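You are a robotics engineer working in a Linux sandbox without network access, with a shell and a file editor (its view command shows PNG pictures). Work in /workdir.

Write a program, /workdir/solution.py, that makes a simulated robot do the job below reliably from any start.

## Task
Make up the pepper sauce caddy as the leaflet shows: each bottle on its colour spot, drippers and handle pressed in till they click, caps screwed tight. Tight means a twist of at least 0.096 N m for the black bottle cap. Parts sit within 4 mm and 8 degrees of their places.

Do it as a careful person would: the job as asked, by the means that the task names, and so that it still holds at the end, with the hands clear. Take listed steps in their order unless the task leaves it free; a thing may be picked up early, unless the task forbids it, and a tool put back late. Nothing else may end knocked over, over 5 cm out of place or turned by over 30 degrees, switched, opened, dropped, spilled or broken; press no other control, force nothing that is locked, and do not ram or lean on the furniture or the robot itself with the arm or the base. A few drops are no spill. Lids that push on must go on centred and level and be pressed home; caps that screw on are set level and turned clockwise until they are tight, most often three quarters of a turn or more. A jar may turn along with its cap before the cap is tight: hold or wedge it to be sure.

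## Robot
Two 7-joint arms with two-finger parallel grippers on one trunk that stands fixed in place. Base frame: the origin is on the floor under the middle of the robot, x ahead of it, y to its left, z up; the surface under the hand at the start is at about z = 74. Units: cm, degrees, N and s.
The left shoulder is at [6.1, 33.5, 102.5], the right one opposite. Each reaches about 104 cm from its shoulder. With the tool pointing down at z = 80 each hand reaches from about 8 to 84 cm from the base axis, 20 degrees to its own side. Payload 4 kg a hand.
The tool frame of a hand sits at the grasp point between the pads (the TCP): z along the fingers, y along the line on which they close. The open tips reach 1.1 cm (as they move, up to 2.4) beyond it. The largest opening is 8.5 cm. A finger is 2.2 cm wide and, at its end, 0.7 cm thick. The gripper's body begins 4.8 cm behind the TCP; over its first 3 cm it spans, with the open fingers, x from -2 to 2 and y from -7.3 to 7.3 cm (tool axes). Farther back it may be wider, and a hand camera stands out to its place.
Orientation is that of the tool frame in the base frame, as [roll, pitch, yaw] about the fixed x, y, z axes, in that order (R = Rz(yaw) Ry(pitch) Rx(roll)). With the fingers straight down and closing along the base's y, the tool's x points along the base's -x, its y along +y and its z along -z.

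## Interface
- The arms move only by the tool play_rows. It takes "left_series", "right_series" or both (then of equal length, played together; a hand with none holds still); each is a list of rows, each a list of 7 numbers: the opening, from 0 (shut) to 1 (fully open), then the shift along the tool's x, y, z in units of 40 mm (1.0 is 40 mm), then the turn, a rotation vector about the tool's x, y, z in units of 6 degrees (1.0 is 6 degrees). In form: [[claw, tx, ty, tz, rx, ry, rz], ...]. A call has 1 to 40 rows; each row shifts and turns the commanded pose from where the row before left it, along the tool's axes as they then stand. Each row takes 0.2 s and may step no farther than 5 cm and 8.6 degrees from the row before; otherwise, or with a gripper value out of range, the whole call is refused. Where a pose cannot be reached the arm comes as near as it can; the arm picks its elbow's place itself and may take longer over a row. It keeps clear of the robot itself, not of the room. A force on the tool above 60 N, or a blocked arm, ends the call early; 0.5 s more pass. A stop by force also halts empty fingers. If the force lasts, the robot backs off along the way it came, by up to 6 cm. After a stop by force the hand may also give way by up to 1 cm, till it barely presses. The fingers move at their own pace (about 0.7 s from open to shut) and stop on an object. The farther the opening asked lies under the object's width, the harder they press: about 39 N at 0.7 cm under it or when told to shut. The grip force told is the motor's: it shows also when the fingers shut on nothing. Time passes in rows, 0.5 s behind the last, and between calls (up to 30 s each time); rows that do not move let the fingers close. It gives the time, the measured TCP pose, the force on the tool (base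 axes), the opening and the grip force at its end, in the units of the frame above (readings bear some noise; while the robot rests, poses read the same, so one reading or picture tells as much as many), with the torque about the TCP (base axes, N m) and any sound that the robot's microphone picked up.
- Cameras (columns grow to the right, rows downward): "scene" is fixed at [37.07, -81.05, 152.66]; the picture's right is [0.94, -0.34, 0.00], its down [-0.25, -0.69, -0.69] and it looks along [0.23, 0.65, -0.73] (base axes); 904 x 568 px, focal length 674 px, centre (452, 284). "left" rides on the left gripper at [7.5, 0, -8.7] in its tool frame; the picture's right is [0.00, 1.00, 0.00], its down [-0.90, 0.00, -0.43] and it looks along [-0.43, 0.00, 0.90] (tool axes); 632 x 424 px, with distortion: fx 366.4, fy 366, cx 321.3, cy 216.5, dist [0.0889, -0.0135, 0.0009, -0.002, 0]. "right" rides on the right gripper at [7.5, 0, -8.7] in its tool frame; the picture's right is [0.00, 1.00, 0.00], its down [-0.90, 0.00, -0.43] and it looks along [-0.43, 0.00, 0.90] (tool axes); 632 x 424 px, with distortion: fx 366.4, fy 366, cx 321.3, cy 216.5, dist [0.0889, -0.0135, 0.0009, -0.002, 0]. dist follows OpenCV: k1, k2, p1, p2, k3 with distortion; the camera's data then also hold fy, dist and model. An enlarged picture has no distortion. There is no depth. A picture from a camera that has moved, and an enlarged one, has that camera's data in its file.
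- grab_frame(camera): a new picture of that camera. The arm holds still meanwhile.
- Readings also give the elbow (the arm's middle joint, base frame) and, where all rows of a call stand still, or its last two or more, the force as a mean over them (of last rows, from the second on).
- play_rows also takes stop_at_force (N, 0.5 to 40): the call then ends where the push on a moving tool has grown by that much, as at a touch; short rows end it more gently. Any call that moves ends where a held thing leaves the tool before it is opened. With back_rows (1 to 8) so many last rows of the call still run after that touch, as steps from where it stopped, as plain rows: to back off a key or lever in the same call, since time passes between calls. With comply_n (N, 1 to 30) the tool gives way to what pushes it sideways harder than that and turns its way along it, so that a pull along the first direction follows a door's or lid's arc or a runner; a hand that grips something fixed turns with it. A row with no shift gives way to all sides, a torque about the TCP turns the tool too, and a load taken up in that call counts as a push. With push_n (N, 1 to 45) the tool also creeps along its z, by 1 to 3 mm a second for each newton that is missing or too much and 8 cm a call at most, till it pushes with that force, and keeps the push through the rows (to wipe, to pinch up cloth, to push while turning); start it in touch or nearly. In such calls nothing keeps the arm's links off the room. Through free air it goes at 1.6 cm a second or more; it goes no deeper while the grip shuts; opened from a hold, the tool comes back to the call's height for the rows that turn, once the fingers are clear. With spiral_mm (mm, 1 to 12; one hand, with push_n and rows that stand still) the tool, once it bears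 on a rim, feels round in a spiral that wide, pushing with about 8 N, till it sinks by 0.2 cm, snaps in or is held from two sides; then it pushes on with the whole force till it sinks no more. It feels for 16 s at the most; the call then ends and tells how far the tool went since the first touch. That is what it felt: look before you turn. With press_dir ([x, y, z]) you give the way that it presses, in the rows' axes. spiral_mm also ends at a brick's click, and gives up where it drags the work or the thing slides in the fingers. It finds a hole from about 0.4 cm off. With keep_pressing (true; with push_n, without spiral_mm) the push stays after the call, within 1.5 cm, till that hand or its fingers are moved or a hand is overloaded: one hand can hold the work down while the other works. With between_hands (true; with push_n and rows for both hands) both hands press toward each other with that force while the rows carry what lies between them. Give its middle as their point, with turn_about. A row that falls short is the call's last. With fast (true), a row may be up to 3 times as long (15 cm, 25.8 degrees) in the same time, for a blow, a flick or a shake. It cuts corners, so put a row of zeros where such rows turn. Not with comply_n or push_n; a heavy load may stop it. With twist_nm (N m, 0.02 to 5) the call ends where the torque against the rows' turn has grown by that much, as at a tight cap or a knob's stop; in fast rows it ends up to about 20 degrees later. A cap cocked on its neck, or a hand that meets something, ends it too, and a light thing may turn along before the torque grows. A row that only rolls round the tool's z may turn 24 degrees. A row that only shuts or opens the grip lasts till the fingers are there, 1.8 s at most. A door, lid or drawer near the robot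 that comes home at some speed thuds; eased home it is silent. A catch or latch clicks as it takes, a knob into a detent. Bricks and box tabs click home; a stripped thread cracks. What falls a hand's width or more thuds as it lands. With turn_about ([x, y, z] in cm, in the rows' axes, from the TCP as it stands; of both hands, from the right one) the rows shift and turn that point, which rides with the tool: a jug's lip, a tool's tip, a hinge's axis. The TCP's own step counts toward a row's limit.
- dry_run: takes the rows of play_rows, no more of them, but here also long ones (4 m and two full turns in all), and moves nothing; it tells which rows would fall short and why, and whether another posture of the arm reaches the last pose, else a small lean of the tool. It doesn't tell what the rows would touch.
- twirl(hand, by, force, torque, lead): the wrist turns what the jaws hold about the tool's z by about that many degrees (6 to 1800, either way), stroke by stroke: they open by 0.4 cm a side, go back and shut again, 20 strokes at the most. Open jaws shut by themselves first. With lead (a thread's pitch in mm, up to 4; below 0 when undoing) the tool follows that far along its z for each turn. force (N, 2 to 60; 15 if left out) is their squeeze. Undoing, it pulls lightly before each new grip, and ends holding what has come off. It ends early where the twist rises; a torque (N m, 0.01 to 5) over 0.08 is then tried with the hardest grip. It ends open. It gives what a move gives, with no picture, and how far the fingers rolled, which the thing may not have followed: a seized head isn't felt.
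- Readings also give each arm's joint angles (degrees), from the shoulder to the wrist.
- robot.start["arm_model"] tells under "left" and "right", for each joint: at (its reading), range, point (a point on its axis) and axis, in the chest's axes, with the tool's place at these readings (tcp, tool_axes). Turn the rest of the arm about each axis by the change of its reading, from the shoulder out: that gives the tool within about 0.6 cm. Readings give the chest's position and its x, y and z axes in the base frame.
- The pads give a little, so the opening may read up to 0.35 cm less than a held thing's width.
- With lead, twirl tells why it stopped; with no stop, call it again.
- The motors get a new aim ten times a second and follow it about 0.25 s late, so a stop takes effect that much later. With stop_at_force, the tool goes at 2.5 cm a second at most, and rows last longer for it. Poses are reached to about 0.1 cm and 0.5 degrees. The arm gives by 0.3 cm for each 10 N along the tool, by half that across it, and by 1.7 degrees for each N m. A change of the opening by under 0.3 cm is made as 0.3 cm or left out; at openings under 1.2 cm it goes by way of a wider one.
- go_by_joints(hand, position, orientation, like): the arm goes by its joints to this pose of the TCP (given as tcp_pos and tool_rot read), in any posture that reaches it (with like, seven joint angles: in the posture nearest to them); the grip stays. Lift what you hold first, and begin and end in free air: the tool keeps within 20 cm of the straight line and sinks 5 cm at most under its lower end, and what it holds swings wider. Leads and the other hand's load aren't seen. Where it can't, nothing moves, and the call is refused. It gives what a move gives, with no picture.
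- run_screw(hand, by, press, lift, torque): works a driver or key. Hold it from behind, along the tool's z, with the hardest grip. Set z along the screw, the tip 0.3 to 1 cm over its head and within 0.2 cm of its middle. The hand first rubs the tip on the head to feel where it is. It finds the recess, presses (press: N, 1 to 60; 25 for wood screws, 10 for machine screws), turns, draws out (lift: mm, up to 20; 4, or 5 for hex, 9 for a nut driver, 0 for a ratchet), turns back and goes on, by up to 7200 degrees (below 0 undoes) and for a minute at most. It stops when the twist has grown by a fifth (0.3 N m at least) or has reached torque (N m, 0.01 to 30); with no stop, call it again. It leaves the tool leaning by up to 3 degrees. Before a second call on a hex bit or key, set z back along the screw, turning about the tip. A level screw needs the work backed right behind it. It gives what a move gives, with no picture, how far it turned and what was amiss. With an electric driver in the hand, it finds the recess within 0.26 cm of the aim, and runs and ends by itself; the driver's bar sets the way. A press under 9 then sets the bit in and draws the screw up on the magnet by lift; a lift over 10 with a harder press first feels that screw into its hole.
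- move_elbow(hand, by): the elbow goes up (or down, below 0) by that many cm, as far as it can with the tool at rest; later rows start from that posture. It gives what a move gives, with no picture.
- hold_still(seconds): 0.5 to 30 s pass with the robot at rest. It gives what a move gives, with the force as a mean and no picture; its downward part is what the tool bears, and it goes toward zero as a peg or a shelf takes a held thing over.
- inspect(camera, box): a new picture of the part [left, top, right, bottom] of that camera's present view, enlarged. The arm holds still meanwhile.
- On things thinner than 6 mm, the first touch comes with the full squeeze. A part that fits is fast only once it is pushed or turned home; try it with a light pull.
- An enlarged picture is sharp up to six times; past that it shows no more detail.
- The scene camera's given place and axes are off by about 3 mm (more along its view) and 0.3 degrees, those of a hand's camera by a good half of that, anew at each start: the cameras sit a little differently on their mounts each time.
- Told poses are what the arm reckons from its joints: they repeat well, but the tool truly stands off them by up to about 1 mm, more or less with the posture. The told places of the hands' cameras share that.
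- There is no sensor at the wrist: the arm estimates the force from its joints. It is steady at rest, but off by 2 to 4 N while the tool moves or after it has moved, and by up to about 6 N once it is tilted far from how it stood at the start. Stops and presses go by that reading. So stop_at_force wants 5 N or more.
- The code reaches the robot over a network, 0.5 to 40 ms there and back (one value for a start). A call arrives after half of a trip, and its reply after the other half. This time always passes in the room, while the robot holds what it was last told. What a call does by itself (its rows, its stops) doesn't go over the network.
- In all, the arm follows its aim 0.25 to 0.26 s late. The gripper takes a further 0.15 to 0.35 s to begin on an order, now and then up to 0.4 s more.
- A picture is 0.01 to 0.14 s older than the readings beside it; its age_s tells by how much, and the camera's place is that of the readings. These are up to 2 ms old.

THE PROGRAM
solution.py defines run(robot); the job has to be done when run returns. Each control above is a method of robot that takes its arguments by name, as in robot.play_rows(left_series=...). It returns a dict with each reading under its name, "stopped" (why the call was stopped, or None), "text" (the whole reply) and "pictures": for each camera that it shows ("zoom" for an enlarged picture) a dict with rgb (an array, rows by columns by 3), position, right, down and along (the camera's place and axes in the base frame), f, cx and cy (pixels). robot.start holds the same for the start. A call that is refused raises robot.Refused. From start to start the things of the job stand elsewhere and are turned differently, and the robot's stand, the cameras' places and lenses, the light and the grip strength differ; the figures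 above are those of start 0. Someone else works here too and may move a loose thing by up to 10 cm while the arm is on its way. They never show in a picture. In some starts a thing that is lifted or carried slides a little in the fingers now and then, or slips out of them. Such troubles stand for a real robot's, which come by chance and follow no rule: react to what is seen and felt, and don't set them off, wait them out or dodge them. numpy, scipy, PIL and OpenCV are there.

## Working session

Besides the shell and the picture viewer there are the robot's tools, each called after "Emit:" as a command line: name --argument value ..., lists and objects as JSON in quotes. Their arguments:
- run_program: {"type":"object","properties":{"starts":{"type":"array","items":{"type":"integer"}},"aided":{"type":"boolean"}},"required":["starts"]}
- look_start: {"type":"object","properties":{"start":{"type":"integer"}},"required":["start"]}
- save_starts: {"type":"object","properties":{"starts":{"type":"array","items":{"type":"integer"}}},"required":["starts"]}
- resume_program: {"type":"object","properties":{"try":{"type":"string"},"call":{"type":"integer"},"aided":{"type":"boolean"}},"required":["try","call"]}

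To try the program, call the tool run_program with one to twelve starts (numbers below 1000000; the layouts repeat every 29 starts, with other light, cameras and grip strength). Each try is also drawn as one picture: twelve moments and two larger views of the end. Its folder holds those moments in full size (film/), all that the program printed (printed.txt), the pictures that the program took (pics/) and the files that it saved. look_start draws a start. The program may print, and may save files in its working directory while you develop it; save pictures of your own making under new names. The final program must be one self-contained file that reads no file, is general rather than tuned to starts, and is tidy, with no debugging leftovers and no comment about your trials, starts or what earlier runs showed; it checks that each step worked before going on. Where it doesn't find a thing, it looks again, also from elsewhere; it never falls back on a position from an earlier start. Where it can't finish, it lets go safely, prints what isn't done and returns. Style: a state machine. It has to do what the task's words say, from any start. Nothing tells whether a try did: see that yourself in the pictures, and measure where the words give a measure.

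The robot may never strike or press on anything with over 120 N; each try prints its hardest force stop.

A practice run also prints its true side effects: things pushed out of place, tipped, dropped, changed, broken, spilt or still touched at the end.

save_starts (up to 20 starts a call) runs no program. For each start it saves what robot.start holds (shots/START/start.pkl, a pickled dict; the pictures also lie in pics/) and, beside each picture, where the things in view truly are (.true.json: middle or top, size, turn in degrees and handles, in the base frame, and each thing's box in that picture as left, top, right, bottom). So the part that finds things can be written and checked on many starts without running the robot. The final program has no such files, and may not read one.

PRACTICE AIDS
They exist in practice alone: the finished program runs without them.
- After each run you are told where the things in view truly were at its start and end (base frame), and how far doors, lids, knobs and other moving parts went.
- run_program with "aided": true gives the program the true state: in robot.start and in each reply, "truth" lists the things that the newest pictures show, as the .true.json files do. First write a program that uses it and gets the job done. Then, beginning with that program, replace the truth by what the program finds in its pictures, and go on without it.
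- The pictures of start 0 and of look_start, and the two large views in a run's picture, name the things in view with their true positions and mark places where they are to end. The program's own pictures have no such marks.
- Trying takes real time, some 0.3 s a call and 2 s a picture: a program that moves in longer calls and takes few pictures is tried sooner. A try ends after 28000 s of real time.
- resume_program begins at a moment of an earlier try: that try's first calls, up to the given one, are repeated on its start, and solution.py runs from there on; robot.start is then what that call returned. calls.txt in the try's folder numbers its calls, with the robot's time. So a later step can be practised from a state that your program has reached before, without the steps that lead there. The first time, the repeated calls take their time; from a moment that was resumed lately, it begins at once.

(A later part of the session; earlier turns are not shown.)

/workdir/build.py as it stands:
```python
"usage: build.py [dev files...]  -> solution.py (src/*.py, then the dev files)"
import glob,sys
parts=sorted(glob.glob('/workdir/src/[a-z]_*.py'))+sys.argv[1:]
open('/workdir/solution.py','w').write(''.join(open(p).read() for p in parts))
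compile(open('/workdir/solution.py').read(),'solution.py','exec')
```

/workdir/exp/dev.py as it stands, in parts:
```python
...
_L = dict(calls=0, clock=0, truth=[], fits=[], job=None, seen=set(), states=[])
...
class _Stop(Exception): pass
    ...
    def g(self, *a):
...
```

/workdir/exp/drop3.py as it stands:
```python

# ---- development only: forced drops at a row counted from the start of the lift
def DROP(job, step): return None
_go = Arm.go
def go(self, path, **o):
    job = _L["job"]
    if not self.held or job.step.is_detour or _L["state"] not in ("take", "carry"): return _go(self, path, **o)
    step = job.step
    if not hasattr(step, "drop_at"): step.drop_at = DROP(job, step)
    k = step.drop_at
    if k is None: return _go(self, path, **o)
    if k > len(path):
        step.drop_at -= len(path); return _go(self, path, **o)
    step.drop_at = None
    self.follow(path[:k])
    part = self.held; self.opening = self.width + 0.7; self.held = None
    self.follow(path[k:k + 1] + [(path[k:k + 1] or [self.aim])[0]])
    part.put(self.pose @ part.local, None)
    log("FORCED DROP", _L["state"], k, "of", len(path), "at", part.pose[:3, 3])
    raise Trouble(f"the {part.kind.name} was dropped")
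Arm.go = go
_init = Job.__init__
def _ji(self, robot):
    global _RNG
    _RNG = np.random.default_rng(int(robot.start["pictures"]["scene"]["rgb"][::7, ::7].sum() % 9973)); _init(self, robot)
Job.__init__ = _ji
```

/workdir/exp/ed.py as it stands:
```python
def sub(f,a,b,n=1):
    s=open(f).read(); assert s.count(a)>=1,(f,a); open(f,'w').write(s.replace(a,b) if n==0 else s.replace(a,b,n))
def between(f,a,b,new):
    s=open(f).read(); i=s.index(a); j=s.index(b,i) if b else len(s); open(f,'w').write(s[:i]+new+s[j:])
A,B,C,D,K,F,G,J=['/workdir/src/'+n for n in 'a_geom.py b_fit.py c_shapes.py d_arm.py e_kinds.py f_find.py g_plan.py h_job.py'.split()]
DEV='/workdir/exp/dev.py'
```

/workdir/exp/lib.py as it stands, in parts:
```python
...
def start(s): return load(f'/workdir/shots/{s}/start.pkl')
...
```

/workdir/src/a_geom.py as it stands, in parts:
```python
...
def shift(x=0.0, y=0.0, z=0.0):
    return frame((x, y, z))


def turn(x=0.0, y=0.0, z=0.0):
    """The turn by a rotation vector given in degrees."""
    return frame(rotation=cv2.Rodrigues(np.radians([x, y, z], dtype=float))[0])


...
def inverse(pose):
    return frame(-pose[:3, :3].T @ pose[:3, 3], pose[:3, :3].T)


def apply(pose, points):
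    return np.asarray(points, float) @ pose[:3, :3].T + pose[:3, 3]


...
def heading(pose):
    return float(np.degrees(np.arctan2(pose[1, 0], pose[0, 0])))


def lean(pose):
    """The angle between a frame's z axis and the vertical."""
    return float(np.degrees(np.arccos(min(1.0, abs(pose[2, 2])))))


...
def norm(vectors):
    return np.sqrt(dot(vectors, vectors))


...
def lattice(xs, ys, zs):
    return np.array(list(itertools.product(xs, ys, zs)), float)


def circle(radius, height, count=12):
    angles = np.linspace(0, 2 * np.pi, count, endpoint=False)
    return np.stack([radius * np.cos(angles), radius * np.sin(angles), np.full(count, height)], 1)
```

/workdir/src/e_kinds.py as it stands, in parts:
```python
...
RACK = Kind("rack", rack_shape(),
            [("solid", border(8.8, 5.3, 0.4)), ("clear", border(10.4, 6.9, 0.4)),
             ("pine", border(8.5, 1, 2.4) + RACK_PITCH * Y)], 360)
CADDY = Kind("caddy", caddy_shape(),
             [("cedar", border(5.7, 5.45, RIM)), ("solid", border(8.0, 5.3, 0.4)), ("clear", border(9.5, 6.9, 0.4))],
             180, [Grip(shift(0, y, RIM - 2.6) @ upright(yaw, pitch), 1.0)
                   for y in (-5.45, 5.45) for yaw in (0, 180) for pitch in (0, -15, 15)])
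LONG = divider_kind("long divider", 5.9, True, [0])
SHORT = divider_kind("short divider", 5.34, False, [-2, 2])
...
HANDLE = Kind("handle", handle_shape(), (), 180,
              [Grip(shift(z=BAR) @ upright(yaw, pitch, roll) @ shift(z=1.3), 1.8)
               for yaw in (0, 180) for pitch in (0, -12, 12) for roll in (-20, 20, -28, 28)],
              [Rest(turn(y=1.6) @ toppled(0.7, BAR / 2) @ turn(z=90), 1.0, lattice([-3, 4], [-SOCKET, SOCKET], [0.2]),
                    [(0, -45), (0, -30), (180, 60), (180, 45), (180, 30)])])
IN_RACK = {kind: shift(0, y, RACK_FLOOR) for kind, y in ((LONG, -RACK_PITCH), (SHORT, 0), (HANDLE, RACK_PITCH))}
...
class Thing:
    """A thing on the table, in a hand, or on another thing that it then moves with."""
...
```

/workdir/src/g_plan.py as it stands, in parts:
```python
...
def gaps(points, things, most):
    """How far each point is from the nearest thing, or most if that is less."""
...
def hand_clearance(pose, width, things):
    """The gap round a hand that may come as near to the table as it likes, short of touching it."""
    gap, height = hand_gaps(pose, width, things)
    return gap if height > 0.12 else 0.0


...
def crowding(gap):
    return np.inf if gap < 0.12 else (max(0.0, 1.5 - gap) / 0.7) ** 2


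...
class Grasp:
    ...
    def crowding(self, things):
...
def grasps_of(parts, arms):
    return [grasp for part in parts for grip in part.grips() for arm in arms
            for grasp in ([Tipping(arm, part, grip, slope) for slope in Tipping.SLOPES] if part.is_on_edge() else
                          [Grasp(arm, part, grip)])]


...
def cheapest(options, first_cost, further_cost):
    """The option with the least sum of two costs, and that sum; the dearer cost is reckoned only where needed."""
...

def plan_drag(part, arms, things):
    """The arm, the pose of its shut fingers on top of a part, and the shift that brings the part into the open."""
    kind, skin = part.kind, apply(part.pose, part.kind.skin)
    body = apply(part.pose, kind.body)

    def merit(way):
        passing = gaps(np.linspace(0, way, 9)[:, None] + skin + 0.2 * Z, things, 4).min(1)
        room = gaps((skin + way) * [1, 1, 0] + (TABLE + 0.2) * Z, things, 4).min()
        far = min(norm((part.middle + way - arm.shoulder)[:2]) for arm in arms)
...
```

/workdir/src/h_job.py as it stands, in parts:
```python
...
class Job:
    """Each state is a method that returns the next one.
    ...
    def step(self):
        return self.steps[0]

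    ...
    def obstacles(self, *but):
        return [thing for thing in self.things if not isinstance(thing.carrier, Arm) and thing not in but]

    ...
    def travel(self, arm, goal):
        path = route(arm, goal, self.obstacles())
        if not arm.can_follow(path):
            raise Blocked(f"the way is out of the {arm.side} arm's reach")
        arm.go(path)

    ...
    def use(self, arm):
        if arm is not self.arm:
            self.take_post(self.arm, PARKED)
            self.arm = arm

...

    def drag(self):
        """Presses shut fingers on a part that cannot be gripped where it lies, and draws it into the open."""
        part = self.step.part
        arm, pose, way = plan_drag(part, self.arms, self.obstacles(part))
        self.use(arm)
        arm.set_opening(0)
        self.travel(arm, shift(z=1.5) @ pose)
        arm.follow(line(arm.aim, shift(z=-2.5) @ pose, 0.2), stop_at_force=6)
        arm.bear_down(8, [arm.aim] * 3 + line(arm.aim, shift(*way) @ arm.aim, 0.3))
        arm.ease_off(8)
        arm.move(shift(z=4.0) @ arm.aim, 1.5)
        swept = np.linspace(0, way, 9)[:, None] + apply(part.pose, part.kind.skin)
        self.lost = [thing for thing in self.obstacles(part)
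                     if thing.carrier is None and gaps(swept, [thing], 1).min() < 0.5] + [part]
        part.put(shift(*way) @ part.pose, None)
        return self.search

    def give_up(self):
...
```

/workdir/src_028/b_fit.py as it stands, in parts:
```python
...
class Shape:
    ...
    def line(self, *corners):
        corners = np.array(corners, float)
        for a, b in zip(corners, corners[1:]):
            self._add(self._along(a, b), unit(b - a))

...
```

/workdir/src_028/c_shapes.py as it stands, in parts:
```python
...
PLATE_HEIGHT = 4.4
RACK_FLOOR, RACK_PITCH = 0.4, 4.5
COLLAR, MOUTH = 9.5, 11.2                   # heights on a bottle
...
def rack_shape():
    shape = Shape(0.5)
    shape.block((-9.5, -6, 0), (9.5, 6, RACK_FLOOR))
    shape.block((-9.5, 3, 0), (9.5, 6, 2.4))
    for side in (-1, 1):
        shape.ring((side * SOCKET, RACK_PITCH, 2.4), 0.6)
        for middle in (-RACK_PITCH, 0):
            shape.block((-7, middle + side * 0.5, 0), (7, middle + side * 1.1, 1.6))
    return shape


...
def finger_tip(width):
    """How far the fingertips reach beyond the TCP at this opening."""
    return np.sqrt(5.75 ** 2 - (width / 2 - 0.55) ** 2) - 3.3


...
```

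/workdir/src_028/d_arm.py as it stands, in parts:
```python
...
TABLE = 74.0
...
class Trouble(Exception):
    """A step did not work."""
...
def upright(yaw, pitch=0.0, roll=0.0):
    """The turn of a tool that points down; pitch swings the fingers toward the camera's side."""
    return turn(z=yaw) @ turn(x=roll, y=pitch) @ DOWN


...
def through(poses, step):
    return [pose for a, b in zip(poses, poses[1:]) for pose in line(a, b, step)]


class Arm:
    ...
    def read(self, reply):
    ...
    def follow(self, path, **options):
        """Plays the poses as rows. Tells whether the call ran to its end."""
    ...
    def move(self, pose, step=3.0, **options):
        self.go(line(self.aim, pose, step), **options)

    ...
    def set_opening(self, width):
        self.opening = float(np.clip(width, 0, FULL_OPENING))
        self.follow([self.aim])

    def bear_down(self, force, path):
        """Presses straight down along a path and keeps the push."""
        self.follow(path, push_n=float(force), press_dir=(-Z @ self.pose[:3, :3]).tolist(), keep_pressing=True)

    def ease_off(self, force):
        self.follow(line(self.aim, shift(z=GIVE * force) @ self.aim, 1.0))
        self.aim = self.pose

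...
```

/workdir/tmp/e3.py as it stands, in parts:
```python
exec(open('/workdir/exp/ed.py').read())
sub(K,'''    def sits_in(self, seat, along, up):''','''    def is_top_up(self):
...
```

```bash
cd /workdir; cp -r src src_030; python3 - <<'EOF'
exec(open('exp/ed.py').read())
between(G,"def plan_drag(",None,'''def best_way(part, ways, arms, things):
    """Of several shifts of a part, the one that brings it best into the open."""
    kind, skin = part.kind, apply(part.pose, part.kind.skin)

    def merit(way):
        passing = gaps(np.linspace(0, way, 9)[:, None] + skin + 0.2 * Z, things, 4).min(1)
        room = gaps((skin + way) * [1, 1, 0] + (TABLE + 0.2) * Z, things, 4).min()
        far = min(norm((part.middle + way - arm.shoulder)[:2]) for arm in arms)
        scraping = max(0, min(passing[0], 0.3) - passing.min() - 0.2)
        rolling = 0 if kind.period == 180 else norm(np.cross(way, part.pose[:3, 2]))
        moved = Thing(kind, shift(*way) @ part.pose)
        _, taking = cheapest(grasps_of([moved], arms), lambda g: g.strain(), lambda g: g.crowding(things))
        return room - 10 * scraping - (norm(way) + abs(far - 52)) / 8 - rolling / 2 - min(taking, 40) / 4

    return max(ways, key=merit)


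def best_stroke(points, yaws, way, arms, things):
    """The arm, and the pose of its shut fingers at one of the points, from which they can best go that way."""
    def strain(option):
        arm, pose = option
        return (max(arm.strain(pose), arm.strain(shift(*way) @ pose)) + (lean(pose) / 21) ** 2
                + norm(apply(pose, finger_tip(1.1) * Z) - points.mean(0)))

    def crowded(option):
        shifts = *np.linspace(0, way, 7), 4 * Z
        return crowding(min(hand_clearance(shift(*by) @ option[1], 1.1, things) for by in shifts))

    poses = [shift(*point + 0.8 * np.sin(np.radians(abs(pitch))) * Z) @ upright(yaw, pitch) @ shift(z=-finger_tip(1.1))
             for point in points for yaw in yaws for pitch in (0, -20, 20, -35, 35, 50)]
    best, _ = cheapest(itertools.product(arms, poses), strain, crowded)
    if best is None:
        raise Trouble("a fallen part lies out of reach")
    return best


def plan_drag(part, arms, things):
    """The arm, the pose of its shut fingers on top of a part, and the shift that brings the part into the open."""
    way = best_way(part, [way for length in (4, 7, 10) for way in circle(length, 0, 16)], arms, things)
    points = apply(part.pose, part.kind.body)
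    points[:, 2] = apply(part.pose, part.kind.skin)[:, 2].max()
    return *best_stroke(points, range(0, 360, 30), way, arms, things), way


def plan_push(part, rack, arms, things):
    """The arm, the pose of its shut fingers behind a part on the rack, and the shift that takes it off the rails."""
    along, skin = rack.pose[:3, 0], apply(inverse(rack.pose) @ part.pose, part.kind.skin)
    way = best_way(part, [along * (10.5 - skin[:, 0].min()), -along * (10.5 + skin[:, 0].max())], arms, things)
    behind = 8.8 * np.sign(way @ along) - way @ along
    points = apply(rack.pose, lattice([behind], skin[:, 1].mean() + np.arange(-1.5, 1.6, 0.75), [RAIL_TOP + 0.25]))
    return *best_stroke(points, heading(rack.pose) + np.arange(0, 360, 45), way, arms, things), way
''')
sub(C,"RACK_FLOOR, RACK_PITCH = 0.4, 4.5","RACK_FLOOR, RAIL_TOP, RACK_PITCH = 0.4, 1.6, 4.5")
sub(C,"middle + side * 1.1, 1.6))","middle + side * 1.1, RAIL_TOP))")
between(J,"    def drag(self):","        arm.move(shift(z=4.0) @ arm.aim, 1.5)",'''    def drag(self):
        """With shut fingers, brings a part that cannot be gripped where it lies into the open.

        It is drawn under a light press; but off the rack, which would go along with that, it is pushed."""
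        part, others = self.step.part, self.obstacles(self.step.part)
        on_rack = (np.abs(apply(inverse(self.rack.pose), part.middle)[:2]) < (7, 5.6)).all()
        arm, pose, way = plan_push(part, self.rack, self.arms, others) if on_rack else plan_drag(part, self.arms, others)
        self.use(arm)
        arm.set_opening(0)
        self.travel(arm, shift(z=1.5) @ pose)
        if on_rack:
            arm.follow(through([arm.aim, pose, shift(*way) @ pose], 0.5), stop_at_force=8)
        else:
            arm.follow(line(arm.aim, shift(z=-2.5) @ pose, 0.2), stop_at_force=6)
            arm.bear_down(8, [arm.aim] * 3 + line(arm.aim, shift(*way) @ arm.aim, 0.3))
            arm.ease_off(8)
''')
sub(J,"""        self.lost = [thing for thing in self.obstacles(part)
                     if thing.carrier is None and gaps(swept, [thing], 1).min() < 0.5] + [part]""","""        self.lost = [thing for thing in others if thing.carrier is None and gaps(swept, [thing], 1).min() < 0.5] + [part]""")
EOF
awk 'length>120{print FILENAME": "FNR": "length}' src/*.py
cat > exp/t_push.py <<'EOF'
exec(open('/workdir/exp/lib.py').read())
import time
class R: 
    class Refused(Exception): pass
r=R(); r.start=start(0); Arm.calibrate=lambda a:None
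J=Job(r)
flat=lambda x,y,z,t,yaw=0: shift(x,y,z)@turn(z=yaw)@turn(x=t)@shift(z=-2.2)
for rp in (shift(72.6,18.5,74)@turn(z=-82),shift(62,25,74)@turn(z=-120),shift(79,24,74)@turn(z=-60),shift(66.8,41,74)@turn(z=-95)):
  rack=Thing(RACK,rp); h=Thing(HANDLE,IN_RACK[HANDLE],rack); cad=Thing(CADDY,shift(42,0,74)); sh=Thing(SHORT,IN_RACK[SHORT],rack)
  for name,(kind,loc) in dict(a=(SHORT,flat(1.5,1.0,2.5,-79,-10)),b=(SHORT,flat(3.1,-.6,2,90)),c=(SHORT,flat(3.2,-1.3,1.9,123)),d=(LONG,flat(0,-2.6,2,90)),e=(SHORT,shift(0,1.6,.5)@turn(x=-25)),c2=(SHORT,shift(0,-3,.7)@turn(x=-50))).items():
    t=Thing(kind,rp@loc); others=[rack,h,cad]+[sh]*(kind is LONG); t0=time.time()
    try:
        arm,pose,way=plan_push(t,rack,J.arms,others)
        tips=apply(inverse(rp)@pose,finger_tip(1.1)*Z)
        print(name,arm.side,'tips',tips,'way',way@rp[:3,:3],'z',(inverse(rp)@pose)[:3,2],'x',(inverse(rp)@pose)[:3,0],'clear',round(min(hand_clearance(shift(*b)@pose,1.1,others) for b in np.linspace(0,way,30)),2),round(time.time()-t0,1))
    except Trouble as e: print(name,e)
EOF
python3 exp/t_push.py
```

```text
src/h_job.py: 676: 121
src/h_job.py: 688: 121
a left tips [8.85 0.6  2.12] way [-17.65   0.     0.  ] z [-0.24  0.24 -0.94] x [ 0.66 -0.66 -0.34] clear 0.23 0.4
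b left tips [10.14 -1.72  2.12] way [-18.94  -0.     0.  ] z [-0.24  0.24 -0.94] x [ 0.66 -0.66 -0.34] clear 0.38 0.4
c left tips [10.24 -1.61  2.12] way [-19.04  -0.     0.  ] z [-0.24  0.24 -0.94] x [ 0.66 -0.66 -0.34] clear 0.36 0.5
d left tips [ 7.6  -2.98  1.85] way [-16.4   0.    0. ] z [-0.  0. -1.] x [ 0.71 -0.71 -0.  ] clear 0.25 0.5
e left tips [7.04 1.93 2.31] way [-15.84   0.     0.  ] z [-0.41  0.41 -0.82] x [ 0.58 -0.58 -0.57] clear 0.21 0.7
c2 left tips [ 7.04 -1.78  2.12] way [-15.84  -0.     0.  ] z [-0.24  0.24 -0.94] x [-0.66  0.66  0.34] clear 0.34 0.7
a left tips [-5.85  0.6   2.12] way [14.65 -0.    0.  ] z [ 0.24  0.24 -0.94] x [-0.66 -0.66 -0.34] clear 0.23 0.6
b left tips [-3.94 -1.72  2.12] way [12.74 -0.    0.  ] z [ 0.24  0.24 -0.94] x [-0.66 -0.66 -0.34] clear 0.38 0.6
c left tips [-3.84 -1.61  2.12] way [12.64 -0.    0.  ] z [ 0.24  0.24 -0.94] x [-0.66 -0.66 -0.34] clear 0.36 0.5
d left tips [-7.6  -2.98  1.85] way [16.4 -0.   0. ] z [ 0.  0. -1.] x [-0.71 -0.71 -0.  ] clear 0.25 0.6
e left tips [-7.04  1.93  2.31] way [15.84 -0.    0.  ] z [ 0.41  0.41 -0.82] x [-0.58 -0.58 -0.57] clear 0.21 0.9
c2 left tips [-7.04 -1.03  2.12] way [15.84 -0.    0.  ] z [ 0.24  0.24 -0.94] x [-0.66 -0.66 -0.34] clear 0.23 0.8
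a left tips [8.85 0.6  2.12] way [-17.65   0.     0.  ] z [ 0.    0.34 -0.94] x [-0.   -0.94 -0.34] clear 0.3 0.4
b left tips [10.14 -1.72  2.12] way [-18.94   0.     0.  ] z [ 0.    0.34 -0.94] x [-0.   -0.94 -0.34] clear 0.68 0.3
c left tips [10.24 -1.61  2.12] way [-19.04   0.     0.  ] z [ 0.    0.34 -0.94] x [-0.   -0.94 -0.34] clear 0.73 0.3
d left tips [ 7.6  -2.23  2.12] way [-16.4  -0.    0. ] z [ 0.    0.34 -0.94] x [-0.   -0.94 -0.34] clear 0.33 0.4
e left tips [7.04 1.18 2.12] way [-15.84  -0.     0.  ] z [ 0.    0.34 -0.94] x [-0.   -0.94 -0.34] clear 0.25 0.6
c2 left tips [ 7.04 -1.03  2.12] way [-15.84  -0.     0.  ] z [ 0.    0.34 -0.94] x [-0.   -0.94 -0.34] clear 0.58 0.5
a left tips [-5.85  0.6   2.12] way [14.65 -0.    0.  ] z [ 0.24  0.24 -0.94] x [-0.66 -0.66 -0.34] clear 0.23 0.6
b left tips [-3.94 -1.72  2.12] way [12.74  0.    0.  ] z [ 0.24  0.24 -0.94] x [-0.66 -0.66 -0.34] clear 0.38 0.6
c left tips [-3.84 -1.61  2.12] way [12.64  0.    0.  ] z [ 0.24  0.24 -0.94] x [-0.66 -0.66 -0.34] clear 0.36 0.5
d left tips [-7.6  -3.73  1.85] way [16.4  0.   0. ] z [ 0.  0. -1.] x [-1. -0. -0.] clear 0.31 0.6
e left tips [-7.04  1.93  2.31] way [15.84 -0.    0.  ] z [ 0.41  0.41 -0.82] x [-0.58 -0.58 -0.57] clear 0.21 0.9
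c2 left tips [-7.04 -1.03  2.12] way [15.84  0.    0.  ] z [ 0.24  0.24 -0.94] x [-0.66 -0.66 -0.34] clear 0.23 0.7
```

```bash
cd /workdir; python3 - <<'EOF'
exec(open('exp/ed.py').read())
sub(J,"""        part, others = self.step.part, self.obstacles(self.step.part)
        on_rack = (np.abs(apply(inverse(self.rack.pose), part.middle)[:2]) < (7, 5.6)).all()
        arm, pose, way = plan_push(part, self.rack, self.arms, others) if on_rack else plan_drag(part, self.arms, others)
""","""        part, rack, others = self.step.part, self.rack, self.obstacles(self.step.part)
        on_rack = (np.abs(apply(inverse(rack.pose), part.middle)[:2]) < (7, 5.6)).all()
        arm, pose, way = plan_push(part, rack, self.arms, others) if on_rack else plan_drag(part, self.arms, others)
""")
sub(J,"""        self.lost = [thing for thing in others if thing.carrier is None and gaps(swept, [thing], 1).min() < 0.5] + [part]""",
"""        self.lost = [t for t in others if t.carrier is None and gaps(swept, [t], 1).min() < 0.5] + [part]""")
EOF
awk 'length>120{print FILENAME": "FNR": "length}' src/*.py
cat > exp/d_div2.py <<'EOF'
ONLY = lambda s: s.kind in (CADDY, LONG, SHORT)
def DROP(job, step):
    if _L["state"] == "take": return 999
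_go2 = Arm.go
def go(self, path, **o):
    job = _L["job"]
    if self.held and _L["state"] == "carry" and not job.step.is_detour and not hasattr(job.step, "was"):
        job.step.was = True; step = job.step; step.drop_at = None
        if step.kind is LONG and _RNG.random() < 0.45 or step.kind is SHORT: step.drop_at = int(_RNG.integers(1, 3))
    return _go2(self, path, **o)
Arm.go = go
EOF
python3 exp/fake.py 0 5 2>&1 | cut -c1-400; python3 build.py exp/dev.py exp/drop3.py exp/d_div2.py; python3 -c "import ast;ast.parse(open('solution.py').read())"
```

```text
0 cad:l0/0.0/0.0->[ 42. -10.] lon:l0/0.6/0.4 sho:l0/0.3/2.2 bro:l12/0.3/0.0 gre:l0/0.0/0.0 yel:l0/0.0/0.0 red:l0/0.0/0.0 dri:r0/0.0/0.0 dri:r0/0.0/0.1 dri:r10/0.2/0.0 dri:r10/0.3/0.0 cap:r0/0.0/0.0 cap:r0/0.2/0.0 cap:r0/0.0/0.0 cap:r0/0.3/0.0 han:l20/1.3/0.0 rows 484s cpu 7
5 cad:l15/0.7/0.0->[44. -8.] lon:l10/0.3/0.5 sho:l0/0.3/2.2 bro:l0/0.0/0.0 gre:l0/0.0/0.0 yel:l0/0.0/0.0 red:l0/0.1/0.0 dri:l10/0.2/0.0 dri:r0/0.0/0.0 dri:r0/0.3/0.0 dri:r0/0.4/0.0 cap:r0/0.0/0.0 cap:r0/0.0/0.0 cap:r0/1.1/0.0 cap:r10/0.8/0.0 han:l20/1.7/0.0 rows 482s cpu 8
```

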